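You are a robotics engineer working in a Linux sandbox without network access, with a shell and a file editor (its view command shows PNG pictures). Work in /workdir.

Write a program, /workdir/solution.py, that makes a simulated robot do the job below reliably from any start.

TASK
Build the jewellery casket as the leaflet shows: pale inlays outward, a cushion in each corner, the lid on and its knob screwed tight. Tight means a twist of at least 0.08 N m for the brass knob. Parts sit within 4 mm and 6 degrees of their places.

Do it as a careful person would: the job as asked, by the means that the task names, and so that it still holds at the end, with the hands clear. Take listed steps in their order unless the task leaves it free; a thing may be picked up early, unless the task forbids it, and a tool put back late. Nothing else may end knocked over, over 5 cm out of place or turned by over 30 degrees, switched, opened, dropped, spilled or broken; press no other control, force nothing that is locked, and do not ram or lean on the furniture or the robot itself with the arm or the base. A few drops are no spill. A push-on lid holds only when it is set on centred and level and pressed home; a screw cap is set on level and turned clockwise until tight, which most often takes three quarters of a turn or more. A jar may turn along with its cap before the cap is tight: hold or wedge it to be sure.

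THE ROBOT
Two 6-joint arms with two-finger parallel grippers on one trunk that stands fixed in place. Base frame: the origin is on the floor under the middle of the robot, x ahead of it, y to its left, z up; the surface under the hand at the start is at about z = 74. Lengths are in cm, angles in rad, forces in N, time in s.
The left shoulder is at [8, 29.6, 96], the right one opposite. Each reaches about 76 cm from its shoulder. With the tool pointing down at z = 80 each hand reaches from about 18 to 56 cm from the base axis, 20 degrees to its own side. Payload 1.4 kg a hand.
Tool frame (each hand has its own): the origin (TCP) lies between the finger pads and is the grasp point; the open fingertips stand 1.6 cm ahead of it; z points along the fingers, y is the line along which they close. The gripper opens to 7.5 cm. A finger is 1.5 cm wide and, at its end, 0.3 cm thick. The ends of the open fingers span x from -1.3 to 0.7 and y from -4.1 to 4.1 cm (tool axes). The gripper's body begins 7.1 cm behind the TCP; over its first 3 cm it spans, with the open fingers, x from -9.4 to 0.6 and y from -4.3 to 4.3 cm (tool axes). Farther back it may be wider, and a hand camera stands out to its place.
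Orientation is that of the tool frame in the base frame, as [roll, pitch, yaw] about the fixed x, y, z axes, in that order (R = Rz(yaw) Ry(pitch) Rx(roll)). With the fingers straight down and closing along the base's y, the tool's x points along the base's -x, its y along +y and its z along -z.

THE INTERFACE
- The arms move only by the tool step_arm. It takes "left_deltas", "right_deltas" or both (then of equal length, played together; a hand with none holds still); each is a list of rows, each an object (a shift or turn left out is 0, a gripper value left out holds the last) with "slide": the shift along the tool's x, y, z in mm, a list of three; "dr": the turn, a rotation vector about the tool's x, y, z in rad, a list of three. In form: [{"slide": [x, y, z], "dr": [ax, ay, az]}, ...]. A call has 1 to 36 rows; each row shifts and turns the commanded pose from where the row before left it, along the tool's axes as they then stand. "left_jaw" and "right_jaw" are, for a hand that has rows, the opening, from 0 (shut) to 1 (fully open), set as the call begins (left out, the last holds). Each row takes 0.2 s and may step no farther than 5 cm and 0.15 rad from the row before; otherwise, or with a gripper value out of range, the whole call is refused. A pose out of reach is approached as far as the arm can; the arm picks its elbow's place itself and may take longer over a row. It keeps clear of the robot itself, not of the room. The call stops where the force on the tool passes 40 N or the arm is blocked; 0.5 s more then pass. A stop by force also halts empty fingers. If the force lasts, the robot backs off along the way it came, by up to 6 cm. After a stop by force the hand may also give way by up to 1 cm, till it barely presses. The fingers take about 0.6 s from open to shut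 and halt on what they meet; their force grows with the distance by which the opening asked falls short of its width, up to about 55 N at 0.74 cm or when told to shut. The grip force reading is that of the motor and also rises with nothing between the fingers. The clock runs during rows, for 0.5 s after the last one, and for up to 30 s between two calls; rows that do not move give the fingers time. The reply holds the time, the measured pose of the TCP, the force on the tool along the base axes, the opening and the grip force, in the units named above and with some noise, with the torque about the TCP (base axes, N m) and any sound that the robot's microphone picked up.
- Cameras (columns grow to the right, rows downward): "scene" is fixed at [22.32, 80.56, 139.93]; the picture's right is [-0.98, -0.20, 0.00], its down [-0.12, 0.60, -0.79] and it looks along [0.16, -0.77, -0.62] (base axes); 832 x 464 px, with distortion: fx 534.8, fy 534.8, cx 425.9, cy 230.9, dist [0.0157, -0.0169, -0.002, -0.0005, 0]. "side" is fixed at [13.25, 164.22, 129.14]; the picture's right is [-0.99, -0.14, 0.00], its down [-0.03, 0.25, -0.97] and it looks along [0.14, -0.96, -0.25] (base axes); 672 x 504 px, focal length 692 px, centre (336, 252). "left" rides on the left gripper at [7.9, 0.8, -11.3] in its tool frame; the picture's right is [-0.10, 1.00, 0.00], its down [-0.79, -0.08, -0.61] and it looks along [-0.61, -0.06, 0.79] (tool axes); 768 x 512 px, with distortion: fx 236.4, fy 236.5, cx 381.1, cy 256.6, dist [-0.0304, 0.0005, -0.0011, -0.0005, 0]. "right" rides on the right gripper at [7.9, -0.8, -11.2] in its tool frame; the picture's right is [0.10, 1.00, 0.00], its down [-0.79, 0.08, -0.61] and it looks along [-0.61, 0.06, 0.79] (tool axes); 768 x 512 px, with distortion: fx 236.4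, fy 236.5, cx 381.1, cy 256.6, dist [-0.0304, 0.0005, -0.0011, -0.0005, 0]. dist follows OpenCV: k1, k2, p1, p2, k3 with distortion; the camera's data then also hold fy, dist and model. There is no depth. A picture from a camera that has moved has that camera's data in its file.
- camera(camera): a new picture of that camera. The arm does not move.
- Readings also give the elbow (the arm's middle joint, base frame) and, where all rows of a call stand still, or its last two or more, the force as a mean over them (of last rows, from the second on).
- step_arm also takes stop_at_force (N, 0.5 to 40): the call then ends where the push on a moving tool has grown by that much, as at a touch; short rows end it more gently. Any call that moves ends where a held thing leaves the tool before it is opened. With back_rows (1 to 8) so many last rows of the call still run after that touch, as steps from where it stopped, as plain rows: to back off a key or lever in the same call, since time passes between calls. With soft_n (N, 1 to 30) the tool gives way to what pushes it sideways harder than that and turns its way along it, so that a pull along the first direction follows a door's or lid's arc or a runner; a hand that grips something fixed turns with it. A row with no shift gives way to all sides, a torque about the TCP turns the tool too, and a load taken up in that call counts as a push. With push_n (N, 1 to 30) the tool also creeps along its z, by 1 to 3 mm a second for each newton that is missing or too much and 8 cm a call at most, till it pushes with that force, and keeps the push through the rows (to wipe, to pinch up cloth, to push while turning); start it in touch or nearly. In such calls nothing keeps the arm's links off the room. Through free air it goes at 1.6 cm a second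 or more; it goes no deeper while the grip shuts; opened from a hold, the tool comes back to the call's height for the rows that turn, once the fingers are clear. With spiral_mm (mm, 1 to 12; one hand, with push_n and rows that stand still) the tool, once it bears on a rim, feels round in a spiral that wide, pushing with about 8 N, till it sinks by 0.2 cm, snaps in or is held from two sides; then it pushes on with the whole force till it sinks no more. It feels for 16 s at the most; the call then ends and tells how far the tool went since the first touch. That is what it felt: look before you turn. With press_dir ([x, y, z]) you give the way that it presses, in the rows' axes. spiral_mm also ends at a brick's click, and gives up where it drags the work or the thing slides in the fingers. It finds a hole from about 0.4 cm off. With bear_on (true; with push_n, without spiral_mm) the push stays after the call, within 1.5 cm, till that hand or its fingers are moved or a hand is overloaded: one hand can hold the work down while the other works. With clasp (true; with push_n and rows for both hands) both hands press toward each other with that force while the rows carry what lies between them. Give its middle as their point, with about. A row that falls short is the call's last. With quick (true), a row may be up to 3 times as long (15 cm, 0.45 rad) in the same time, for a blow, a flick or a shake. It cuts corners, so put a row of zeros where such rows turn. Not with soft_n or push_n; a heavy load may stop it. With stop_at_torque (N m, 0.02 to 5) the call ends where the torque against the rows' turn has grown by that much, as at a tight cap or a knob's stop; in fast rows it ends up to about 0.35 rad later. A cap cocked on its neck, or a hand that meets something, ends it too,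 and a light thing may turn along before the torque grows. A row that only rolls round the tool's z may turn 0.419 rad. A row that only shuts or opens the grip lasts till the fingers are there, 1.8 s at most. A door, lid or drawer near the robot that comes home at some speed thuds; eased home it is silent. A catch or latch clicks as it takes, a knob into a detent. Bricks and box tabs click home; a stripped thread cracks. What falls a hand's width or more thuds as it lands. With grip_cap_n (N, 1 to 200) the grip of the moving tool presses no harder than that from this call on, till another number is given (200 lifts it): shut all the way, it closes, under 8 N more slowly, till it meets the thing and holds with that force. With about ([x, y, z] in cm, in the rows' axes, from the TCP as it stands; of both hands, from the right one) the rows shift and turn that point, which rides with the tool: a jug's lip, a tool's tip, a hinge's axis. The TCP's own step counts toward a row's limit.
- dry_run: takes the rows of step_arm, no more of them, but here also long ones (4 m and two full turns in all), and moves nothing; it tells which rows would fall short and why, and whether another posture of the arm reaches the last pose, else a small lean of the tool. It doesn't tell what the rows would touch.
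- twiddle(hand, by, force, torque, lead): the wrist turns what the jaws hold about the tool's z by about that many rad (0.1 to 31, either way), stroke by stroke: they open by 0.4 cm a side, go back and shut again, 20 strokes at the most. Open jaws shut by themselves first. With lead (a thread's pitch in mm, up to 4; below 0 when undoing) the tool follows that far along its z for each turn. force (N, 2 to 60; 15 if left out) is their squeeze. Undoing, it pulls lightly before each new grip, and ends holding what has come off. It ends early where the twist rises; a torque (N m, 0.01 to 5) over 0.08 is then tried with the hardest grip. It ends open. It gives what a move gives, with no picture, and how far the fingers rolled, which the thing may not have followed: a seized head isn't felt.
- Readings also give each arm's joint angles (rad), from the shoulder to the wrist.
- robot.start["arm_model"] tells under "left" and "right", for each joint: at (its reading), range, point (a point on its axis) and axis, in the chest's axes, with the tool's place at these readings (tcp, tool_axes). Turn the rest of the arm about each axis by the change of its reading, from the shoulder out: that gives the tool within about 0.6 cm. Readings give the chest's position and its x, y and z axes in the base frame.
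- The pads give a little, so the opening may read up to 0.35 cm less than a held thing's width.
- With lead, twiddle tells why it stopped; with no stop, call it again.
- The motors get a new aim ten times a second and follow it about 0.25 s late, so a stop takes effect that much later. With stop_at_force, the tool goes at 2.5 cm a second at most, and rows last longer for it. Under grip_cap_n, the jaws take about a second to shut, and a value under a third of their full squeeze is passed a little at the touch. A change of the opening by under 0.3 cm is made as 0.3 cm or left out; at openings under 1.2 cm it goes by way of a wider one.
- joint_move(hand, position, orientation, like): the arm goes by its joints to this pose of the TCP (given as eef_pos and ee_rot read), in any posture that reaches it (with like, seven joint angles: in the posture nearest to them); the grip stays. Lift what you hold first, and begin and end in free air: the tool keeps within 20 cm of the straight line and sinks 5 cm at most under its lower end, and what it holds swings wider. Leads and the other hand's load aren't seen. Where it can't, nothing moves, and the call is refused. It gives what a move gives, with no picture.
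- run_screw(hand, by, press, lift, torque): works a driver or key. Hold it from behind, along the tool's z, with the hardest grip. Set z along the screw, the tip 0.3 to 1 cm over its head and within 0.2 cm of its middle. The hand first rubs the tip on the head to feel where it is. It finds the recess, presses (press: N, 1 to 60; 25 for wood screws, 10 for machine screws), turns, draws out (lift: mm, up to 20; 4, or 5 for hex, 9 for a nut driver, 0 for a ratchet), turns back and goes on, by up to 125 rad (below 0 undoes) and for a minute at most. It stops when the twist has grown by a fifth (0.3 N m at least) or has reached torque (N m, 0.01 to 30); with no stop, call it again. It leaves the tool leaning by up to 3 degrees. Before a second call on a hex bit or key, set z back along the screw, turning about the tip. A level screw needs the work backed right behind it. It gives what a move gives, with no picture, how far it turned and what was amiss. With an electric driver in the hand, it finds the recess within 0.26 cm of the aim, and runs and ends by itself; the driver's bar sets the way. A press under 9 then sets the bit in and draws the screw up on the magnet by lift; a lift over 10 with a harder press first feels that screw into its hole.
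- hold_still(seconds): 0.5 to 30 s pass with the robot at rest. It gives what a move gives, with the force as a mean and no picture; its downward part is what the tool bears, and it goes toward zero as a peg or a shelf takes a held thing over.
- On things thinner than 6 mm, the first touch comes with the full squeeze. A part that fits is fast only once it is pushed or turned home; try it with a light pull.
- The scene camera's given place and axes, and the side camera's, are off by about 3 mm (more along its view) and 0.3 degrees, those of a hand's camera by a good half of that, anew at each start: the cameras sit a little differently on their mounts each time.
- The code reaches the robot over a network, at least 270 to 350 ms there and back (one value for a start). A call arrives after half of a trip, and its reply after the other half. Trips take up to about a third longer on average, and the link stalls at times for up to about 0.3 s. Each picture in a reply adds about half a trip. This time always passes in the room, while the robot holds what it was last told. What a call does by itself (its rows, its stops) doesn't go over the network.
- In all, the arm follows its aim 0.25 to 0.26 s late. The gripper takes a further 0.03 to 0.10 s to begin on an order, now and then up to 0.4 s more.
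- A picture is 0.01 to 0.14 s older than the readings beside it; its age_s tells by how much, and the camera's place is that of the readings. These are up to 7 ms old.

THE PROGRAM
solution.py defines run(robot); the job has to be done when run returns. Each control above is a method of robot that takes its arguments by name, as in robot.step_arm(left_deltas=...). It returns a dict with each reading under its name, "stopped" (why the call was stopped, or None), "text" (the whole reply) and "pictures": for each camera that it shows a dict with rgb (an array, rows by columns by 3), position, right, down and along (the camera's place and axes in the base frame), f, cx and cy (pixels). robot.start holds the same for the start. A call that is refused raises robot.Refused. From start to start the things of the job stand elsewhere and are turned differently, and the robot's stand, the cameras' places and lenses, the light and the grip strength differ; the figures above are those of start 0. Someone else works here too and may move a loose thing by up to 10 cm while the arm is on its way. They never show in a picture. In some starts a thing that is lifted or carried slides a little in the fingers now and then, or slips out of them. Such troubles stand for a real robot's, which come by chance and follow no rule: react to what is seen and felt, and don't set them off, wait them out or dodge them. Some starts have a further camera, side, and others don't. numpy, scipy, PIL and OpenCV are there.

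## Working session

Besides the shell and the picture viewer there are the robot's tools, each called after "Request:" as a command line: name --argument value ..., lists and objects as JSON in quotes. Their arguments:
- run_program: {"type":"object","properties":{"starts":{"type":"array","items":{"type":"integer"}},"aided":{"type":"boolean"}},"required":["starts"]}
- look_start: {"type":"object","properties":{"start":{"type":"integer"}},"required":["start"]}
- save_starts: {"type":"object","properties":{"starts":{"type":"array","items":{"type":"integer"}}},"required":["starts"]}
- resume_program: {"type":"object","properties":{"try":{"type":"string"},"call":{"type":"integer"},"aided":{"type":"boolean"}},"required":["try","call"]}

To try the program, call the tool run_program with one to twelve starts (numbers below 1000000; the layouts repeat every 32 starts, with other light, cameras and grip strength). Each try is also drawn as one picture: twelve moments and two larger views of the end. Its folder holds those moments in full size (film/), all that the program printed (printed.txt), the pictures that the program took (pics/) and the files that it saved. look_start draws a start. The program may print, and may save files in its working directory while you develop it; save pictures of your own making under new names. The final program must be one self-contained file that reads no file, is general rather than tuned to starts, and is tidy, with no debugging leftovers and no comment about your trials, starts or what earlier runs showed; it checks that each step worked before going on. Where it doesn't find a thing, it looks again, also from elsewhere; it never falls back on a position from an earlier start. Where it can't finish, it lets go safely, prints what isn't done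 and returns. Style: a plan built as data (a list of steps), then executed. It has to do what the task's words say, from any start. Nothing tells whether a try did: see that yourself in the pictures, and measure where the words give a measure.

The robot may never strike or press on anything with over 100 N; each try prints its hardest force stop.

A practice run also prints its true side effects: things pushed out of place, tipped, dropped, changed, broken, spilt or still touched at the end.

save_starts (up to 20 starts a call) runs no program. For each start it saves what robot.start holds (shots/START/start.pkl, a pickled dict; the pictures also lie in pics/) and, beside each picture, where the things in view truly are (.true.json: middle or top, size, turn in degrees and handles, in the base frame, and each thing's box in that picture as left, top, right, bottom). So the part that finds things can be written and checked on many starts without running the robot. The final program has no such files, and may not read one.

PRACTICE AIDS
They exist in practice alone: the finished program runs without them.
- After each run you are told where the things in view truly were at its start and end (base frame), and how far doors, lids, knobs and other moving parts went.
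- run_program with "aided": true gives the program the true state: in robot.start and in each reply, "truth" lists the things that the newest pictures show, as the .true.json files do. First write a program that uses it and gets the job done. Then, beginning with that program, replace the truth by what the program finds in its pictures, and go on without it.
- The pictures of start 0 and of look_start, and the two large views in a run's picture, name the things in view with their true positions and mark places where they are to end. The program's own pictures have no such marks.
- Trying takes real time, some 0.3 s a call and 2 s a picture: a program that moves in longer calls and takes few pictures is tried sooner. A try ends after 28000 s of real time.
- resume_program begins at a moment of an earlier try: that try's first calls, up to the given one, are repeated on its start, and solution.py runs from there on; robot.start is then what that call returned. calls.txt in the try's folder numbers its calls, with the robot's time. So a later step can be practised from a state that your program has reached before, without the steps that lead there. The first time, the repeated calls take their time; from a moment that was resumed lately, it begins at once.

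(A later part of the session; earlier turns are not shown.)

```bash
cd /workdir; cat src/arm.py src/room.py src/hand.py
```

```text
from geom import *

# ---------------------------------------------------------------- the arms

# How far each joint's command leads its reading while it turns up, and while it turns down (rad).
LEAD_UP = np.array([0.008, 0.023, 0.0135, 0.0115, 0.0115, 0.014])
LEAD_DOWN = np.array([-0.008, -0.031, -0.018, -0.012, -0.011, -0.014])
STIFFNESS = np.array([8000, 8000, 8000, 1000, 1000, 1000])
BACKLASH = np.array([0.0033, 0.001, 0.001, 0.001, 0.003, 0.0015])
PLAY = BACKLASH * (1, 0, 0, 0, 1, 1)
# The share of its lead at which a resting joint is about to turn; the heavy ones are not nudged.
BREAKAWAY = np.array([0.7, 0, 0, 1.05, 1.15, 0.85])


class Chain:
    """Closed-form kinematics of one arm: swing, shoulder, elbow, wrist pitch, wrist lean and roll."""

    def __init__(self, model, chest):
        points, axes = np.array(model['point']) + chest, np.array(model['axis'])
        tool = frame(np.array(model['tcp']) + chest, np.array(model['tool_axes']).T)
        wrist = points[5] + axes[5] * ((points[6] - points[5]) @ axes[5])
        self.base = np.r_[points[0, :2], points[1, 2]]
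        self.offset = np.linalg.norm((points[1] - points[0])[:2])
        self.links = np.linalg.norm(np.diff([points[1], points[3], points[4], wrist], axis=0), axis=1)
        self.wrist = apply(inv(tool), wrist)
        self.q0, self.at = self.inverse(tool), np.delete(model['at'], 2)
        self.sign = np.sign((self.joints(self.q0)[1] * np.delete(axes, 2, 0)).sum(1))
        span = np.delete(model['range'], 2, 0) - self.at[:, None]
        self.limits = np.sort(self.q0[:, None] + self.sign[:, None] * span, 1)

    def joints(self, q):
        """A point on each joint's axis, those axes, and the tool's pose."""
        swing, pitch = rz(q[0]), np.cumsum(q[1:4])
        steps = np.stack([self.links * np.sin(pitch), np.zeros(3), self.links * np.cos(pitch)], 1)
        points = self.base + np.cumsum(np.vstack([self.offset * X, steps]), 0) @ swing.T
        hand = swing @ ry(pitch[2] - np.pi)
        R = hand @ rx(q[4]) @ DOWN @ rz(q[5])
        return (np.vstack([self.base, points, points[3]]), np.array([Z, *[swing[:, 1]] * 3, hand[:, 0], R[:, 2]]),
                frame(points[3] - R @ self.wrist, R))

    def forward(self, q):
        return self.joints(q)[2]

    def jacobian(self, q, point=(0, 0, 0)):
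        points, axes, T = self.joints(q)
        return np.hstack([np.cross(axes, apply(T, point) - points), axes]).T

    def inverse(self, T):
        """Joints for a pose; beyond reach the elbow's angle comes out negative."""
        wrist = apply(T, self.wrist) - self.base
        swing = np.arctan2(wrist[1], wrist[0])
        M = rz(-swing) @ T[:3, :3]
        pitch, lean = np.arctan2(M[0, 2], M[2, 2]) % (2 * np.pi), np.arcsin(np.clip(M[1, 2], -1, 1))
        upper, fore, last = self.links
        out = np.hypot(*wrist[:2]) - self.offset - last * np.sin(pitch)
        up = wrist[2] - last * np.cos(pitch)
        bend = (out * out + up * up - upper ** 2 - fore ** 2) / (2 * upper * fore)
        elbow = np.arccos(max(bend, -1)) if bend <= 1 else -np.sqrt(2 * (bend - 1))
        shoulder = np.arctan2(out, up) - np.arctan2(fore * np.sin(elbow), upper + fore * np.cos(elbow))
        roll = heading((ry(pitch - np.pi) @ rx(lean) @ DOWN).T @ M)
        return np.array([swing, shoulder, elbow, pitch - shoulder - elbow, lean, roll])


class Calibration:
    """Learns from the hand's camera where the tool truly is for given joint readings."""

    # Joint offsets, tool shift, stand shift, backlash, sag, stand tilt, joint gains.
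    SIGMA = np.repeat([0.05, 1.0, 0.7, 0.001, 0.01, 0.005, 0.01], [6, 3, 3, 6, 5, 2, 6])
    WEIGHT = np.repeat([12., 250.], 3)
    TYPICAL = np.array([0, 0.8, 1.3, 1.0, 0, 0])

    def __init__(self, chain):
        self.chain, self.theta = chain, np.zeros(len(self.SIGMA))
        self.sights, self.latest = [], None

    def features(self, q, slack):
        J, T, pitch = self.chain.jacobian(q), self.chain.forward(q), np.sin(np.cumsum(q[1:4]))
        ahead, aside, _ = T[:3, 2] @ rz(q[0])
        sag = J[:, [1, 1, 2, 3, 4]] * (pitch[0], pitch[1], pitch[1], 0.3 * pitch[2] + 0.7 * ahead, aside)
        T = twisted(T, -J @ (slack * PLAY))
        return T, np.hstack([J, np.vstack([T[:3, :3], np.zeros((3, 3))]), np.eye(6)[:, :3], J * slack, sag,
                             np.eye(6)[:, 3:5], J * (q - self.TYPICAL)]) * self.SIGMA

    def tool(self, q, slack):
        T, F = self.features(q, slack)
        error = F @ self.theta
        if self.latest is not None:
            where, rest = self.latest
            distance, angle = apart(where, T)
            error = error + rest * np.exp(-(distance / 12) ** 2 - (angle / 0.5) ** 2)
        return twisted(T, error)

    def learn(self, q, slack, true):
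        T, F = self.features(q, slack)
        error = twist(T, true)
        self.sights = [s for s in self.sights if (np.array(apart(s[0], T)) > (1.0, 0.1)).any()]
        self.sights.append((T, F * self.WEIGHT[:, None], error * self.WEIGHT))
        A, y = np.vstack([s[1] for s in self.sights]), np.concatenate([s[2] for s in self.sights])
        self.theta = np.linalg.solve(A.T @ A + np.eye(A.shape[1]), A.T @ y)
        self.latest = T, error - F @ self.theta


class Arm:
    """One arm: keeps track of its command and moves the tool by its true pose."""

    def __init__(self, robot, side):
        self.robot, self.side = robot, side
        self.chain = Chain(robot.start['arm_model'][side], np.array(robot.start['chest position']))
        self.calibration = Calibration(self.chain)
        self.q, self.slack, self.weight = self.chain.q0, np.zeros(6), 0
        self.take(robot.start)
        self.command, self.aim, self.astray = self.q, self.chain.forward(self.q), False

    def take(self, reply):
        """Reads a reply: the position is steady, the angles are not, so the two are blended."""
        side, self.reply = self.side, reply
        self.read = frame(reply[side + '_eef_pos'], Rotation.from_euler('xyz', reply[side + '_ee_rot']).as_matrix())
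        chain = self.chain
        q = chain.q0 + chain.sign * (np.delete(reply[side + '_joint angles'], 2) - chain.at)
        weight = np.repeat([1 / 0.006, 1 / 0.001], 3)
        A = np.vstack([chain.jacobian(q) * weight[:, None], np.eye(6) / 0.001])
        miss = np.r_[twist(chain.forward(q), self.read) * weight, np.zeros(6)]
        self.turn_to(q + np.linalg.lstsq(A, miss, rcond=None)[0])
        self.gap, self.squeeze = reply[side + '_finger_gap'], reply[side + '_finger_force']
        self.force = np.array(reply[side + '_contact_force'])

    def turn_to(self, q):
        self.q, self.slack = q, np.clip(self.slack + (q - self.q) / BACKLASH, -1, 1)

    @property
    def tool(self):
        return self.calibration.tool(self.q, self.slack)

    def joints_for(self, T, slack=None, rounds=4):
        """The joint readings at which the tool truly is at T."""
        slack, q = self.slack if slack is None else slack, self.chain.inverse(T)
        for _ in range(rounds):
            q = self.chain.inverse(self.chain.forward(q) @ inv(self.calibration.tool(q, slack)) @ T)
        return q

    def effort(self, q, point, force):
        """How far the command must be ahead for a point of the tool to push with that force."""
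        return force @ self.chain.jacobian(q, point)[:3] / STIFFNESS

    def lead(self, q, way):
        """How far the command must be ahead for each joint to turn that way; way 0 is at ease."""
        load = np.ones(6)
        load[1] = np.hypot(*(apply(self.chain.forward(q), self.chain.wrist) - self.chain.base)[:2]) / 45
        friction = load * ((LEAD_UP + LEAD_DOWN) + (LEAD_UP - LEAD_DOWN) * np.clip(way, -1, 1)) / 2
        return friction + self.effort(q, (0, 0, 2.5), self.weight * Z)

    def rows(self, commands, step=4.8, turn=0.145):
        """The rows that take the tool's command through joint commands, and the pose where they leave it.

        The controller rounds each row, so the next one makes up for that.
        """
        rows, last = [], self.aim
        for q in commands:
            for T in between(last, self.chain.forward(q), step, turn):
                x = twist(np.eye(4), inv(last) @ T)
                x = np.r_[x[:3].round(2), x[3:].round(4)] * (np.abs(x).max() > 0.006 or np.abs(x[3:]).max() > 0.0001)
                rows.append({'slide': (10 * x[:3]).tolist(), 'dr': x[3:].tolist()})
                last = moved(last, x)
        return rows, last

    def permits(self, commands):
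        """Whether the controller would play these commands in full."""
        rows, _ = self.rows(commands[::-1 - len(commands) // 36][::-1], 400, 7)
        return 'fall short' not in self.robot.dry_run(**{self.side + '_deltas': rows})['text']

    def send(self, commands, jaw=None, **options):
        """Plays joint commands; tells why they were cut short, if they were."""
        rows, aim = self.rows(commands)
        if jaw is not None:
            options[self.side + '_jaw'] = float(np.clip(jaw / 7.5, 0, 1))
        for i in range(0, len(rows), 36):
            self.take(self.robot.step_arm(**{self.side + '_deltas': rows[i:i + 36]}, **options))
            if self.reply['stopped'] or 'out of reach' in self.reply['text']:
                self.command, self.aim, self.astray = self.q, self.chain.forward(self.q), True
                return self.reply['stopped'] or 'out of reach'
        self.command, self.aim = commands[-1], aim
        return None

    def rebase(self):
        """Makes the command known again; to be done in free air."""
        q = self.q + self.lead(self.q, 0)
        T = self.chain.forward(q)
        self.take(self.robot.joint_move(hand=self.side, position=T[:3, 3].tolist(),
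                                        orientation=Rotation.from_matrix(T[:3, :3]).as_euler('xyz').tolist()))
        self.command, self.aim, self.astray = q, T, False
from find import *
from arm import *

# ---------------------------------------------------------------- room for the hand

SAFE_Z = 83.3
# The gripper's plate, its body, the camera and the camera's bracket, in the tool frame.
HOUSING = np.array([box((-9.4, 0.8), 5, (-10.1, -5.7))[:2], box((-8.4, 0.8), 4, (-20, -10))[:2],
                    box((5.7, 10.1), 3, (-13.5, -9.1))[:2], box((0, 8), 2, (-13, -10.5))[:2]])
# The points of the hand that the controller keeps away from the robot's own body.
GUARDED = np.array([(9.4, 0, -11.3), (7.9, 0, -15), (-8.6, 0, -11), *grid((-9.4, 0), (-5.2, 5.2), (-4.3,)),
                    *grid((0,), (-3.5, 3.5), (1.5,))])


def hand_corners(gap):
    """The outermost points of the hand, in the tool frame."""
    fingers = [grid(s[1:3], side * (gap / 2 + s[3:]), s[:1]) for s in FINGER for side in (-1, 1)]
    return np.vstack(fingers + [grid(*bounds.T) for bounds in HOUSING])


def outside(excess):
    """Signed distance from a box, given how far points lie beyond it along each axis."""
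    return np.linalg.norm(np.maximum(excess, 0), axis=-1) + np.minimum(excess.max(-1), 0)


def hand_distance(P, shut, wide):
    """How far points in the tool frame are from the hand while its gap goes from shut to wide."""
    x, y, z = P[:, 0], np.abs(P[:, 1]), P[:, 2]
    least, most, inner, outer = (np.interp(-z, -FINGER[:, 0], column) for column in FINGER.T[1:])
    excess = np.stack([np.maximum(0.7 * (least - x), x - most), np.maximum(z - FINGER[0, 0], FINGER[-1, 0] - z),
                       np.maximum(shut / 2 + inner - y, y - wide / 2 - outer)], 1)
    housing = np.maximum(HOUSING[:, :1] - P, P - HOUSING[:, 1:])
    return np.minimum(outside(excess), 0.6 * outside(housing).min(0))


def body_distance(T):
    """About how far a hand at T is from being held back by the platform or an arm's foot."""
    x, y, z = apply(T, GUARDED).T
    return min(outside(np.c_[x - 17.1, np.abs(y) - 46, z - 86.2]).min(),
               outside(np.c_[np.hypot(x - 6, np.abs(y) - 30) - 6.7, z - 103]).min())


class World:
    """What is known of the bench and of the things on it."""

    def __init__(self, S):
        self.S, self.bodies = S, [*kit_as_laid_out(S), Body('platform', PLATFORM, np.eye(4))]

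    def loose(self, name):
        return [b for b in self.bodies if b.name == name and b.seat is None]

    def fitted(self, name):
        return [b for b in self.bodies if b.name == name and b.seat is not None]

    def cloud(self, about, without=(), within=17):
        """Points on whatever stands near a place."""
        P = np.vstack([apply(b.T, b.shape.P) for b in self.bodies if b not in without])
        return P[(np.linalg.norm(P[:, :2] - about[:2], axis=1) < within) & (P[:, 2] > TABLE_Z + 0.5)]

    def room(self, T, shut, wide, cloud):
        """The least distance of the hand from things as it comes straight down to T, and from the ground."""
        corners = apply(T, hand_corners(wide))
        cloud = cloud[cloud[:, 2] > corners[:, 2].min() - 1.2]
        P = np.vstack([apply(inv(T), cloud[cloud[:, 2] - lift > corners[:, 2].min() - 1.2] - lift * Z)
                       for lift in (0, 1.2, 2.4, 3.6, 5)])
        return hand_distance(P, shut, wide).min(initial=1.2), (corners[:, 2] - ground(self.S, corners)).min()
from room import *

# ---------------------------------------------------------------- a hand that sees where it is

CAMERA_PLACE = np.array([7.9, 0.78, -11.22])


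class Trouble(Exception):
    """A step went wrong in a way that calls for a new look and another attempt."""


class Unreachable(Trouble):
    """A move was not begun, since the arm could not make it."""


class Hand(Arm):
    """An arm with its camera and what it holds (held, at grip in the tool frame)."""

    def __init__(self, robot, side, world):
        super().__init__(robot, side)
        self.world, self.held, self.grip = world, None, None
        self.sense, told = 1 if side == 'left' else -1, View(robot.start['pictures'][side]).told
        self.mount = frame(CAMERA_PLACE * (1, self.sense, 1), self.chain.forward(self.q)[:3, :3].T @ told[:3, :3])
        self.misreadings = []
        self.catch_up(told)

    def reaches(self, q, margin=0.04):
        limits = self.chain.limits
        return q[2] > 0.2 + 2 * margin and (q > limits[:, 0] + margin).all() and (q < limits[:, 1] - margin).all()

    def lowest(self, T):
        """Height of the lowest point of the hand and what it holds."""
        P = hand_corners(self.gap)
        if self.held:
            P = np.vstack([P, apply(self.grip, grid(*self.held.shape.bounds.T))])
        return apply(T, P)[:, 2].min()

    def raised(self, T, height=SAFE_Z):
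        """T lifted till all is above that height, and leant as far as it takes to stay within reach."""
        for _ in range(40):
            T = shifted(T, max(0, height - self.lowest(T)) * Z)
            q = self.joints_for(T)
            if q[2] > 0.33 and q[3] < self.chain.limits[3, 1] - 0.06:
                break
            T = twisted(T, np.r_[0, 0, 0, -0.02 * rz(q[0])[:, 1]])
        return T

    def commands(self, poses):
        """Joint commands that take the tool through true poses, leading every joint by its friction.

        Also gives the joints at the end, and the way that each turned last.
        """
        q, slack, way, commands = self.q, self.slack, np.zeros(6), []
        last = ([self.tool] + poses)[-2]
        if (np.array(apart(last, poses[-1])) > (0.5, 0.03)).any():
            poses = poses[:-1] + [twisted(last, twist(last, poses[-1]) * f) for f in (0.7, 0.92, 1)]
        for T in poses:
            new = self.joints_for(T, np.clip(slack + (self.joints_for(T, slack) - q) / BACKLASH, -1, 1))
            if not self.reaches(new, 0.01):
                raise Unreachable(f'the {self.side} arm cannot reach that far')
            slack, way = np.clip(slack + (new - q) / BACKLASH, -1, 1), np.clip(way + (new - q) / 0.002, -1, 1)
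            q = new
            commands.append(q + self.lead(q, way))
        if not self.permits(commands):
            raise Unreachable(f'the {self.side} arm would not be let there')
        return commands, q, way

    def follow(self, poses, free=True, **options):
        """Takes the tool through true poses; where it is free it must arrive, and is left at ease."""
        commands, q, way = self.commands(poses)
        self.play(commands + free * [commands[-1], q + self.lead(q, 0.5 * way)], **options)
        note('follow', self.side, len(poses), 'q err', ((self.q - q) * 1e3).round(), q=q, got=self.q, way=way, F=self.force)  # dev
        if free and np.abs(self.q - q).max() > 0.03:
            self.astray = True
            raise Trouble(f'the {self.side} arm did not arrive')

    def play(self, commands, **options):
        stopped = self.send(commands, **options)
        if stopped:
            raise Trouble(f'the {self.side} arm was stopped: {stopped}')

    def go(self, goal, step=1.5, **options):
        """Moves the tool along a straight line."""
        self.follow(between(self.tool, goal, step), **options)

    def route(self, goal, height=SAFE_Z):
        """Poses up, across above everything on the table, and down to the goal."""
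        here = self.tool
        A, B = self.raised(here, height), self.raised(goal, height)
        a, b = self.joints_for(A), self.joints_for(B)
        n = int(max(apart(A, B)[0] / 3, np.abs(b - a).max() / 0.11)) + 2
        across = [self.raised(self.calibration.tool(a + (b - a) * f, self.slack), height)
                  for f in np.interp(np.arange(1, n), (0, 1, n - 1, n), (0, 0.4 / n, 1 - 0.4 / n, 1))]
        for k, T in enumerate(across):
            while body_distance(across[k]) < min(2.5, max(body_distance(A), body_distance(B))):
                across[k] = self.raised(shifted(across[k], 0.3 * X), height)
        up = between(here, A, 1.2) if A[2, 3] > here[2, 3] else []
        down = between(B, goal, 1.2) if B[2, 3] > goal[2, 3] + 0.1 else []
        return [self.raised(T, 0) for T in up + across + [B] + down]

    def travel(self, goal, height=SAFE_Z, **options):
        self.follow(self.route(goal, height), **options)

    def rise(self, height=SAFE_Z):
        """Lifts the hand straight up, clear of everything."""
        poses = [self.raised(T, 0) for T in between(self.tool, self.raised(self.tool, height), 0.8)]
        self.follow(poses, free=False)
        if self.astray:
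            self.rebase()

    def catch_up(self, told):
        """Takes in a slip of the joints since the last reading, which the camera's told place shows."""
        T = told @ inv(self.mount)
        self.misreadings.append(T[:3, 3] - self.chain.forward(self.q)[:3, 3])
        usual = np.median(self.misreadings, 0)
        if len(self.misreadings) > 3 and np.linalg.norm(self.misreadings[-1] - usual) > 0.09:
            note('slipped', self.side, 10 * (self.misreadings[-1] - usual))  # dev
            self.turn_to(self.chain.inverse(shifted(T, -usual)))

    def look(self, learn=True):
        """Takes a picture and finds from the bench in it where the tool truly is."""
        world = self.world
        view = View(self.robot.camera(camera=self.side)['pictures'][self.side])
        self.catch_up(view.told)
        view.mask_gripper(self.mount, self.gap)
        guess = self.tool
        if self.held:
            self.held.T = guess @ self.grip
        firm = [b for b in world.bodies if b.firm]
        sights = len(self.calibration.sights)
        for rough in (False, True) if sights > 1 else (True,):
            view.T = guess @ self.mount
            if rough:
                aim_roughly(view, world.bodies)
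            sigma = [1, 1, 1, 0.1, 0.1, 0.1] if rough or sights < 4 else [0.4, 0.4, 0.4, 0.02, 0.02, 0.02]
            share, count = align(view, [view], world.bodies, firm, sigma, (24, 12, 6, 3, 2) if rough else (10, 5, 3, 2))
            view.sure = share > 0.5 and count > 60
            if view.sure:
                break
        if not view.sure:
            view.T = guess @ self.mount
        view.tool = view.T @ inv(self.mount)
        if self.held:
            self.held.T = view.tool @ self.grip
        if view.sure and learn:
            self.calibration.learn(self.q, self.slack, view.tool)
        note('look', self.side, round(share, 2), count, twist(guess, view.tool) * MM, view=view)  # dev
        return view

    def nudge(self, goal, rider=np.eye(4), within=0.03, length=0., landing=True):
        """Brings a frame that rides with the tool over the goal, by the joints that rub least.

        For a landing it aims so that the shoulder's swing will set the frame down on the goal.
        """
        light, misses = [0, 3, 4, 5], []
        weight = np.array([100, 100, 2, 50, 50, max(50, 100 * length)])
        for _ in range(12):
            J, miss = self.chain.jacobian(self.q, rider[:3, 3]), twist(self.tool @ rider, goal)
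            slope = landing * J[:2, 1] / J[2, 1]
            miss[:3], J[:2] = (*(miss[:2] - slope * miss[2]), 0), J[:2] - slope[:, None] * J[2]
            misses.append(max(np.hypot(*miss[:2]), 1.4 * length * abs(miss[5])))
            if misses[-1] < within:
                break
            if misses[-1] > 1.5:
                raise Trouble(f'the {self.side} hand does not come where it is sent')
            turn = np.zeros(6)
            turn[light] = np.linalg.lstsq(np.vstack([J[:, light] * weight[:, None], np.diag([500, 100, 100, 100])]),
                                          np.r_[miss * weight, np.zeros(4)], rcond=None)[0]
            way, ease = np.sign(turn), self.q + self.lead(self.q, 0)
            verge = way * (self.q + self.lead(self.q, way) - ease) * BREAKAWAY
            ahead = way * np.maximum(verge, way * (self.command - ease)) + 0.9 * turn + 0.5 * (way - self.slack) * PLAY
            self.play([np.where(np.abs(turn) > 0.0007, ease + ahead, np.where(BREAKAWAY > 0, self.command, ease))])
        note('nudged', np.array(misses) * 10)  # dev

    def land(self, depth):
        """Swings the shoulder alone, so far as takes the held thing down by that much."""
        ease = self.q + self.lead(self.q, 0)
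        swing = depth / -self.chain.jacobian(self.q, self.grip[:3, 3])[2, 1]
        commands = np.tile(ease + 0.6 * (self.command - ease), (5, 1))
        commands[:, 1] = self.q[1] + self.lead(self.q, 1)[1] + np.linspace(0, swing, 5)
        self.play(commands)

    def relax(self):
        """Takes all push off the joints."""
        self.play([self.q + self.lead(self.q, 0)])

    def set_jaw(self, opening, force=200):
        """Opens or shuts the fingers and waits till they are there."""
        self.play([self.command] * (7 if force < 200 else 4), jaw=opening, grip_cap_n=force)
        if self.gap > opening + 0.15 and self.squeeze < 0.6 * min(force, 40) or self.gap < opening - 0.3:
            self.play([self.command] * 6)
        note('jaw', opening, force, '->', self.gap, self.squeeze)  # dev

    def hold(self, body, grip):
        self.held, self.grip, self.weight = body, grip, 0.006 * body.shape.volume
        body.firm = False

    def let_go(self, opening):
        """Opens the fingers, with the arm at ease."""
        self.held.T = self.tool @ self.grip
        self.held, self.weight = None, 0
        self.relax()
        self.set_jaw(opening)
```

```bash
cd /workdir; cat src/plan.py src/work.py src/job.py
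```

```text
from dataclasses import dataclass
from scipy.optimize import linear_sum_assignment
from hand import *

# ---------------------------------------------------------------- the kinds of parts


@dataclass
class Kind:
    """How one kind of part is held and where it goes."""
    shape: Shape
    seats: list       # its places in the bench frame
    turns: int        # in how many ways, turned about z, it sits alike
    pinches: list     # tool poses in its own frame
    width: float      # between the fingers
    opening: float    # of the fingers as they come and go
    gates: list       # height above the seat at which it enters, the parts that take it there, and where
    force: float = 200
    thin: bool = False


def pinches(places, yaws, pitches, pad=(0, 0, 1.0)):
    """Tool poses that bring a point of the pads to those places, leant about the closing line."""
    return [frame(place, downward(yaw * DEG, pitch * DEG)) @ frame(-np.array(pad))
            for place in places for yaw in yaws for pitch in pitches]


def board(shape, seats, turns, offsets, depth, host, *more_gates):
    """A panel or divider: pinched by its faces near the top and let down into grooves at both ends."""
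    thick, long, tall = shape.bounds[1]
    return Kind(shape, [frame((x, y, FLOOR_Z), rz(yaw * DEG)) for x, y, yaw in seats], turns,
                pinches([(0, y, tall - depth) for y in offsets], (-90, 90), range(-30, 41, 10)), 2 * thick,
                2 * thick + 1.6, [(PANEL_TALL, host, [(0, -long), (0, long)]), *more_gates], thin=True)


PAD = frame(1.0 * Z)
SQUARE, ROUND = range(0, 360, 90), range(0, 360, 30)
KINDS = {
    'post': Kind(POST, [frame((a * HOLE_X, b * HOLE_Y, FLOOR_Z - TENON_TALL), rz(k * np.pi / 2))
                        for k, (a, b) in enumerate(CORNERS)], 1,
                 pinches([(POST_TALL - 2.2) * Z], SQUARE, range(-30, 41, 5))
                 + pinches([(POST_TALL - 1.6) * Z], SQUARE, [*range(-135, -40, 10), *range(45, 136, 10)], (0, 0, 1.45)),
                 2 * POST_HALF, 3.3, [(TENON_TALL, None, [])]),
    'long panel': board(LONG_PANEL, [(HOLE_X, 0, 180), (-HOLE_X, 0, 0)], 1, (-4, 0, 4), 1.3, 'post'),
    'short panel': board(SHORT_PANEL, [(0, -HOLE_Y, 90), (0, HOLE_Y, -90)], 1, (-2, 0, 2), 1.3, 'post'),
    'long divider': board(LONG_DIVIDER, [(0, 0, 0)], 2, (-4.4, 0, 4.4), 0.9, 'short panel'),
    'cross divider': board(CROSS_DIVIDER, [(0, -SLOT_Y, 90), (0, SLOT_Y, 90)], 2, (-2.6, -1.5, 1.5, 2.6), 0.8,
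                           'long panel', (DIVIDER_TALL, 'long divider', [(0, 0)])),
    'cushion': Kind(CUSHION, [frame((a * 2.65, b * 5.17, FLOOR_Z)) for a, b in CORNERS], 4,
                    pinches([(CUSHION_TALL - 0.6) * Z], SQUARE, range(-30, 41, 10), (0, 0, 1.35)),
                    4.3, 6.2, [(2.9, None, [])], force=8),
    'lid': Kind(LID, [frame((RIM_Z - LID_PLUG) * Z)], 2,
                [H for pitch in range(0, 41, 5) for H in
                 pinches([(LID_TOP + 0.1 + 0.004 * pitch) * Z], ROUND, [pitch], (min(0.025 * pitch, 0.5), 0, 1.6))],
                0.44, 2.0, [(LID_PLUG, 'post', [(a * HOLE_X, b * HOLE_Y) for a, b in CORNERS])]),
    'knob': Kind(KNOB, [frame((RIM_Z - LID_PLUG + LID_TOP) * Z)], 12,
                 pinches([1.85 * Z], ROUND, range(0, 41, 10), (0, 0, 1.1)),
                 2.4, 3.8, [(STUD_TOP - LID_TOP, 'lid', [(0, 0)])], force=20),
}

# ---------------------------------------------------------------- choosing hand, pinch and place


@dataclass
class Move:
    """A hand takes a body by a pinch to a target: a seat if final, else a spot to take it anew from."""
    hand: Hand
    body: Body
    grasp: int
    target: np.ndarray
    final: bool

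    @property
    def pinch(self):
        return KINDS[self.body.name].pinches[self.grasp]


def strain(hand, T):
    """How near to its limits the arm is with the tool at T; infinite beyond them."""
    q = hand.joints_for(T, np.zeros(6), 2)
    spare = np.minimum(q - hand.chain.limits[:, 0], hand.chain.limits[:, 1] - q)
    spare[2] = q[2] - 0.33
    if spare.min() < 0.07:
        return np.inf
    return ((0.12 / spare) ** 2).sum() + max(0, 2.5 - body_distance(hand.chain.forward(q))) ** 2 / 2


def leant(hand, T, pivot, angle):
    """A board at T, leant toward the arm about the line along it through a point of its own."""
    away = np.sign(T[:2, 0] @ (T[:2, 3] - hand.chain.base[:2]))
    return T @ frame(pivot, ry(-away * angle)) @ frame(-pivot)


def stance(hand, kind, T, pinch, heights, pivot):
    """The least lean at which the hand has the part so high above T, and the strain at it."""
    for lean in np.arange(0, 29 if kind.thin else 1, 2) * DEG:
        tool = leant(hand, T, pivot, lean) @ pinch
        if hand.chain.inverse(tool)[2] > -0.4:
            total = strain(hand, shifted(tool, max(heights) * Z))
            if total < (2.2 if kind.thin else 12):
                return lean, total + strain(hand, shifted(tool, min(heights) * Z))
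    return 0, np.inf


def ratings(hands, body, T, final=False):
    """For each hand and pinch, how awkward it is to hold the body at T."""
    world, kind = hands[0].world, KINDS[body.name]
    others, own = world.cloud(T[:3, 3], [body]), apply(T, body.shape.P)
    heights = (kind.gates[0][0] * (body.name == 'cushion'), kind.gates[0][0] + 0.8) if final else (0, 1.5)
    costs = np.full((len(hands), len(kind.pinches)), np.inf)
    for j, pinch in enumerate(kind.pinches):
        tool = shifted(T @ pinch, (heights[0] + 0.7 * (heights[0] > 0)) * Z)
        if tool[2, 2] > -0.45:
            continue
        for i, hand in enumerate(hands):
            lean, cost = stance(hand, kind, T, pinch, heights, np.zeros(3) if final else pinch[:3, 3])
            costs[i, j] = cost + lean / DEG * (0.8 if final else 0.3)
        if np.isfinite(costs[:, j]).any():
            room, above = world.room(tool, kind.width, kind.opening - 0.7 * final, others)
            room = min(room, world.room(tool, kind.opening, kind.opening, own)[0] + 0.2 * (body.name != 'cushion'))
            aside = np.abs((pinch @ PAD)[1, 3]) * kind.thin
            looking_away = ramp(tool[:2, 0] @ (world.S[:2, 3] - tool[:2, 3]), 0, 20)
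            costs[:, j] += (6 * (1 + tool[2, 2]) + 0.15 * aside + 1.5 * looking_away + (0.5 / room) ** 2
                            if room > 0.15 and above > 0.1 else np.inf)
    return costs


def free_spots(world, body):
    """Poses on bare felt, apart from each other, where a part can be set down."""
    P = apply(world.S, grid(np.arange(MAT_X[0] + 3.5, MAT_X[1] - 3, 1.), np.arange(-32, 18, 1.), (MAT_Z,)))
    cloud = world.cloud(world.S[:3, 3], [body], 60)
    cloud = cloud[cloud[:, 2] > MAT_Z + 0.3]
    clear = np.array([(np.linalg.norm(cloud[:, :2] - p[:2], axis=1) - 0.3 * (cloud[:, 2] - MAT_Z)).min() for p in P])
    clear[(ground(world.S, P) != MAT_Z) | (np.linalg.norm(P[:, :2] - np.array(LID_REST[:2]) - world.S[:2, 3], axis=1) < 9)] = 0
    worth = np.where(clear > body.shape.bounds[1, 0] + 1.2, np.minimum(clear, 4.5), -99) - 0.06 * np.hypot(P[:, 0] - 38, P[:, 1])
    spots = []
    while worth.max() > -50 and len(spots) < 3:
        spots.append((P[worth.argmax()], clear[worth.argmax()]))
        worth[np.linalg.norm(P - spots[-1][0], axis=1) < 9] = -99
    return spots


def detour(hands, body, picking, placing):
    """The first leg of the best way to a seat by way of one or two new holds, or None."""
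    spots = free_spots(hands[0].world, body)
    standing = [frame(p, rz(yaw * DEG)) for p, _ in spots for yaw in range(0, 360 if body.name == 'post' else 90, 45)]
    lying = [frame(p + POST_HALF * Z, rz(yaw * DEG) @ ry(np.pi / 2) @ rz(roll * DEG)) @ frame(-3.5 * Z)
             for p, clear in spots if clear > 3.6 and not upright(body.T) for yaw in range(0, 360, 45) for roll in SQUARE]
    goals = [(costs, 0) for costs in placing]
    for poses in (standing, lying if body.name == 'post' else []):
        stops = [ratings(hands, body, T) for T in poses]
        goals = [(costs, min((costs + goal).min() + rest for goal, rest in goals)) for costs in stops]
        totals = np.array([picking + costs + rest for costs, rest in goals])
        if np.isfinite(totals).any():
            k, i, j = np.unravel_index(totals.argmin(), totals.shape)
            return Move(hands[i], body, j, poses[k], False)
    return None


def free_seats(world, name):
    """The seats of that kind that are still empty, the farthest first."""
    seats = [world.S @ seat for seat in KINDS[name].seats]
    return sorted((T for T in seats if all(apart(T, b.seat)[0] > 1 for b in world.fitted(name))), key=lambda T: -T[0, 3])


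def choose(hands, name):
    """The next move for a part of that name, or None if none of those known can be brought nearer its seat."""
    world, kind = hands[0].world, KINDS[name]
    bodies = world.loose(name)
    if not bodies:
        return None
    seats = [[T @ frame(R=rz(2 * np.pi * k / kind.turns)) for k in range(kind.turns)] for T in free_seats(world, name)]
    picking = np.array([ratings(hands, body, body.T) for body in bodies])
    for costs, body in zip(picking, bodies):
        for hand, j in body.barred:
            costs[hands.index(hand), j] = np.inf
    placing = np.array([[ratings(hands, bodies[0], T, True) for T in turned_ways] for turned_ways in seats])
    totals = placing[:, None] + picking[None, :, None]
    best = totals.min((2, 3, 4))
    stuck = np.isinf(picking).all((1, 2))
    for s, b in zip(*linear_sum_assignment(np.minimum(best, 25) + 25 * stuck)):
        note('choose', name, s, b, best)  # dev
        if best[s, b] < 25:
            k, i, j = np.unravel_index(totals[s, b].argmin(), totals[s, b].shape)
            return Move(hands[i], bodies[b], j, seats[s][k], True)
        move = None if stuck[b] or kind.thin else detour(hands, bodies[b], picking[b], placing[s])
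        if move:
            return move
    return None
from plan import *

# ---------------------------------------------------------------- taking and placing parts

# Where to aim, in cm from the seat as it is seen, on one attempt after another.
JITTER = 0.065 * np.array([(0, 0), (0, 0), (1, 0), (-1, 0), (0, 1), (0, -1), (1, 1), (-1, -1), (1, -1), (-1, 1),
                           (2, 0), (-2, 0), (0, 2), (0, -2)])


def fit_in_place(body, views, bodies, sigma, prior=None):
    """Fits a part that should be at rest close to a known pose; gives how well the views bear it out."""
    align(body, views, bodies, [body], sigma, (6, 3, 2), prior)
    return merit(body, views, bodies)


def inspect(hand, body):
    """Looks at a part from close by, and puts its pose right."""
    world, before = hand.world, body.T
    view = hand.look()
    if body.name in ('post', 'cushion', 'knob'):
        refine(body, [view], world.bodies)
    else:
        body.merit = fit_in_place(body, [view], world.bodies, [0.1, 0.1, 0.01, 0.002, 0.03 * (body.name != 'lid'), 0.02] + np.full(6, 1e-3))
    note('inspect', body.name, body.merit, body.margin, twist(before, body.T) * MM, body=body)  # dev
    if body.merit < 0.02:
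        world.bodies.remove(body)
        raise Trouble(f'the {body.name} is not where it was seen')
    distance, angle = apart(before, body.T)
    if distance > 1.2 or angle > 0.3 and body.name != 'knob':
        raise Trouble(f'the {body.name} lies otherwise than it seemed')


def fit_held(hand, view, pinch, sigma):
    """Finds how the held part lies in the hand; sigma is along and about the tool's axes at the pads."""
    body, pad = hand.held, pinch @ PAD
    R = pad[:3, :3]
    root = np.block([[R, np.cross(pad[:3, 3], R.T).T], [np.zeros((3, 3)), R]]) * sigma
    body.T = view.tool @ hand.grip
    worth = fit_in_place(body, [view], hand.world.bodies, root)
    grip = inv(view.tool) @ body.T
    note('held', worth, twist(hand.grip @ pad, grip @ pad) * MM, 'pad', twist(PAD, grip @ pad) * MM, body=body)  # dev
    hand.grip = grip
    return worth


def pick(hand, body, pinch):
    """Takes a part and lifts it clear."""
    kind = KINDS[body.name]

    def goal():
        lean, cost = stance(hand, kind, body.T, pinch, (0, 1.5), pinch[:3, 3])
        if np.isinf(cost):
            raise Trouble(f'the {body.name} is out of reach that way')
        return leant(hand, body.T, (pinch @ PAD)[:3, 3], lean) @ pinch

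    hand.commands(hand.route(goal()))
    hand.travel(hand.raised(goal()), jaw=kind.opening)
    inspect(hand, body)
    top = apply(body.T, body.shape.P)[:, 2].max()
    hand.go(hand.raised(goal(), top + 0.5), step=1.2)
    inspect(hand, body)
    T = goal()
    hand.go(T, step=0.8)
    hand.nudge(T, within=0.08, landing=False)
    hand.look()
    pad = inv(hand.tool) @ body.T @ pinch @ PAD
    hand.set_jaw(0, kind.force)
    if not kind.width - 0.45 - 0.5 * (body.name == 'cushion') < hand.gap < kind.width + 0.6:
        hand.set_jaw(kind.opening)
        raise Trouble(f'the fingers did not close on the {body.name}')
    squared = frame(pad[:3, 3] * (1, 0, 1), ry(np.arctan2(pad[0, 2], pad[2, 2])))
    hand.hold(body, squared @ inv(pinch @ PAD))
    hand.go(shifted(hand.tool, 1.5 * Z), step=0.5, free=False)
    hand.rise()
    fit_held(hand, hand.look(), pinch, [0.06, 0.15, 0.04, 0.01, 0.006, 0.015])


def aim(hand, seat, level, view):
    """The seat as the parts that take the held one at that level truly stand."""
    world, gates = hand.world, KINDS[hand.held.name].gates
    _, name, points = ([gates[0]] + [gate for gate in gates if gate[0] > level - 0.4])[-1]
    if not name:
        return seat
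    points, shifts = apply(seat, np.c_[points, np.full(len(points), gates[0][0])]), []
    for point in points:
        host = min(world.fitted(name), key=lambda b: np.linalg.norm(b.middle() - point))
        if view.sure:
            fit_in_place(host, [view], world.bodies, [0.03, 0.03, 0.005, 0.003, 0.003, 0.1 / host.shape.bounds[1, 1] / 4], host.T)
        shifts.append(apply(host.T @ inv(host.seat), point) - point)
    arms, shifts = (points - points.mean(0)) * (1, 1, 0), np.array(shifts) * (1, 1, 0)
    turn = np.cross(arms, shifts)[:, 2].sum() / ((arms ** 2).sum() + 1e-6)
    note('aim', name, shifts[:, :2].ravel() * 10, turn / DEG)  # dev
    return twisted(seat, np.r_[shifts.mean(0), 0, 0, turn])


def height(hand, seat):
    """How far the highest end of the held part's lower edge is above the seat."""
    ends = hand.held.shape.bounds[1, 1] * np.array([-Y, Y])
    return apply(hand.tool @ hand.grip, ends)[:, 2].max() - seat[2, 3]


def sink(hand, seat):
    """Lowers the held part into its seat for as long as it follows; gives the height at which it stays."""
    for _ in range(8):
        level = max(height(hand, seat) - 1.6, -0.45)
        hand.go(shifted(seat, level * Z) @ inv(hand.grip), step=0.3, free=False)
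        note('sink', level, height(hand, seat), hand.force)  # dev
        if level < -0.4 or height(hand, seat) > level + 0.5:
            break
    hand.look(learn=False)
    return hand.held.T[2, 3] - seat[2, 3]


def insert(hand, seat, pinch):
    """Feels the held part into its seat."""
    kind = KINDS[hand.held.name]
    level, length = kind.gates[0][0], hand.held.shape.bounds[1, 1]
    hand.travel(shifted(seat, (level + 1.3) * Z) @ inv(hand.grip))
    target = aim(hand, seat, level, hand.look())
    for jitter in JITTER:
        J = hand.chain.jacobian(hand.q, hand.grip[:3, 3])
        entry = shifted(target, np.r_[jitter, level])
        hand.go(shifted(entry, 0.45 * J[:3, 1] / J[2, 1]) @ inv(hand.grip), step=0.4)
        for within in (0.04, 0.03):
            target = aim(hand, seat, level, hand.look())
            entry = shifted(target, np.r_[jitter, level])
            hand.nudge(entry, hand.grip, within, length)
        hand.land(height(hand, entry) + 0.6)
        hand.look(learn=False)
        note('landed', jitter * 10, 'read', height(hand, entry) * 10, 'seen', twist(entry, hand.held.T) * MM, body=hand.held)  # dev
        if hand.held.T[2, 3] < entry[2, 3] - 0.2:
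            level = sink(hand, target)
            note('sunk', level * 10, twist(target, hand.held.T) * MM, body=hand.held)  # dev
            if level < 0.12:
                return
        hand.go(shifted(hand.tool, 0.7 * Z), step=0.3)
    raise Trouble(f'the {hand.held.name} does not go in')


def lower(hand, T):
    """Brings the held part down to a pose that needs no feeling for."""
    hand.travel(shifted(T, 1.5 * Z) @ inv(hand.grip))
    hand.look()
    hand.go(shifted(T, 0.4 * Z) @ inv(hand.grip), step=0.4)
    hand.nudge(T, hand.grip, 0.06)
    hand.land(height(hand, T) + 0.1)


def place(move):
    """Puts the held part at its target, lets go, and checks that it stays there."""
    hand, body, target = move.hand, move.body, move.target
    kind = KINDS[body.name]
    if not move.final:
        lower(hand, shifted(target, -0.1 * Z))
    elif body.name == 'cushion':
        tool = target @ inv(hand.grip)
        lower(hand, shifted(target, (RIM_Z - 0.1 - apply(tool, hand_corners(hand.gap))[:, 2].min()) * Z))
    else:
        insert(hand, target, move.pinch)
    hand.let_go(kind.opening - 0.7 * move.final)
    hand.rise(SAFE_Z + 0.5)
    body.T = target
    worth = fit_in_place(body, [hand.look()], hand.world.bodies, [0.15, 0.15, 0.02, 0.005, 0.005, 0.05])
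    note('left', body.name, worth, twist(target, body.T) * MM, body=body)  # dev
    if move.final:
        body.seat = target
from work import *

# ---------------------------------------------------------------- the job

# The leaflet's steps in their order: which part, and how many of it.
PLAN = [('post', 4), ('long panel', 2), ('short panel', 2), ('long divider', 1), ('cross divider', 2),
        ('cushion', 4), ('lid', 1), ('knob', 1)]
STREWN = {'cushion': 4, 'knob': 1, 'post': 4}
# Where each hand looks over its side of the bench from: x, y from the base, z, yaw and pitch.
LOOKOUTS = ((-14, 22, 98, 0, 0), (-9, 24, 93, -75, 0), (-14, 4, 94, 15, 10), (-6, 2, 92, -60, 5))


class Job:
    def __init__(self, robot):
        self.robot, self.world, self.hands, self.busy = robot, None, [], []

    def begin(self):
        """Finds the bench and everything on it."""
        S = find_bench(View(self.robot.start['pictures']['scene']))
        self.world = World(S)
        self.hands = [Hand(self.robot, side, self.world) for side in ('left', 'right')]
        self.busy = list(self.hands)
        views = self.survey()
        self.world.bodies.append(find_leaflet(S, views, self.world.bodies))
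        self.search(views)

    def use(self, hand):
        """Gets every other hand out of the way."""
        for other in self.busy:
            if other is not hand:
                other.travel(frame((27, other.sense * 47, 100), downward(other.sense * 0.3)), 88)
        self.busy = [hand] if hand else []

    def survey(self):
        """Pictures of the whole bench, from the fixed camera and from both hands."""
        world = self.world
        self.use(None)
        scene = View(self.robot.camera(camera='scene')['pictures']['scene'])
        firm = [b for b in world.bodies if b.firm]
        align(scene, [scene], world.bodies, firm, [1, 1, 1, 0.01, 0.01, 0.01], (10, 6, 3, 2))
        note('scene', view=scene)  # dev
        views = [scene]
        for hand in self.hands[::-1]:
            self.use(hand)
            for x, y, z, yaw, pitch in LOOKOUTS:
                place = (np.clip(world.S[0, 3] + x, 30, 44), world.S[1, 3] + hand.sense * y, z)
                hand.travel(hand.raised(frame(place, downward(hand.sense * yaw * DEG, pitch * DEG))), 88)
                views.append(hand.look())
        return [view for view in views if view is scene or view.sure]

    def search(self, views):
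        """Looks in the views for the strewn parts whose places are not known."""
        world = self.world
        for name, count in STREWN.items():
            missing = count - sum(b.name == name for b in world.bodies)
            if missing:
                world.bodies += find_loose(world.S, views, world.bodies, name, KINDS[name].shape, missing)

    def fit(self, name):
        """Brings one part of that name into its seat."""
        for _ in range(8):
            checkpoint(self, name)  # dev
            move = choose(self.hands, name)
            note('move', move.hand.side, move.body.middle(), move.target[:3, 3], move.final, 'tool', Rotation.from_matrix((move.target @ move.pinch)[:3, :3] @ DOWN).as_euler('xyz') / DEG)  # dev
            self.use(move.hand)
            try:
                pick(move.hand, move.body, move.pinch)
            except Trouble as trouble:
                note('TROUBLE', trouble)  # dev
                if move.hand.held or move.body not in self.world.bodies:
                    raise
                if isinstance(trouble, Unreachable):
                    move.body.barred.append((move.hand, move.grasp))
                move.hand.rise()
                continue
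            place(move)
            if move.final:
                return


def run(robot):
    robot = Spy(robot)  # dev
    job = Job(robot)
    try:
        if not restore(job, robot):
            job.begin()
        for name, count in PLAN:
            while len(job.world.fitted(name)) < count:
                job.fit(name)
    finally:
        robot.save()
```

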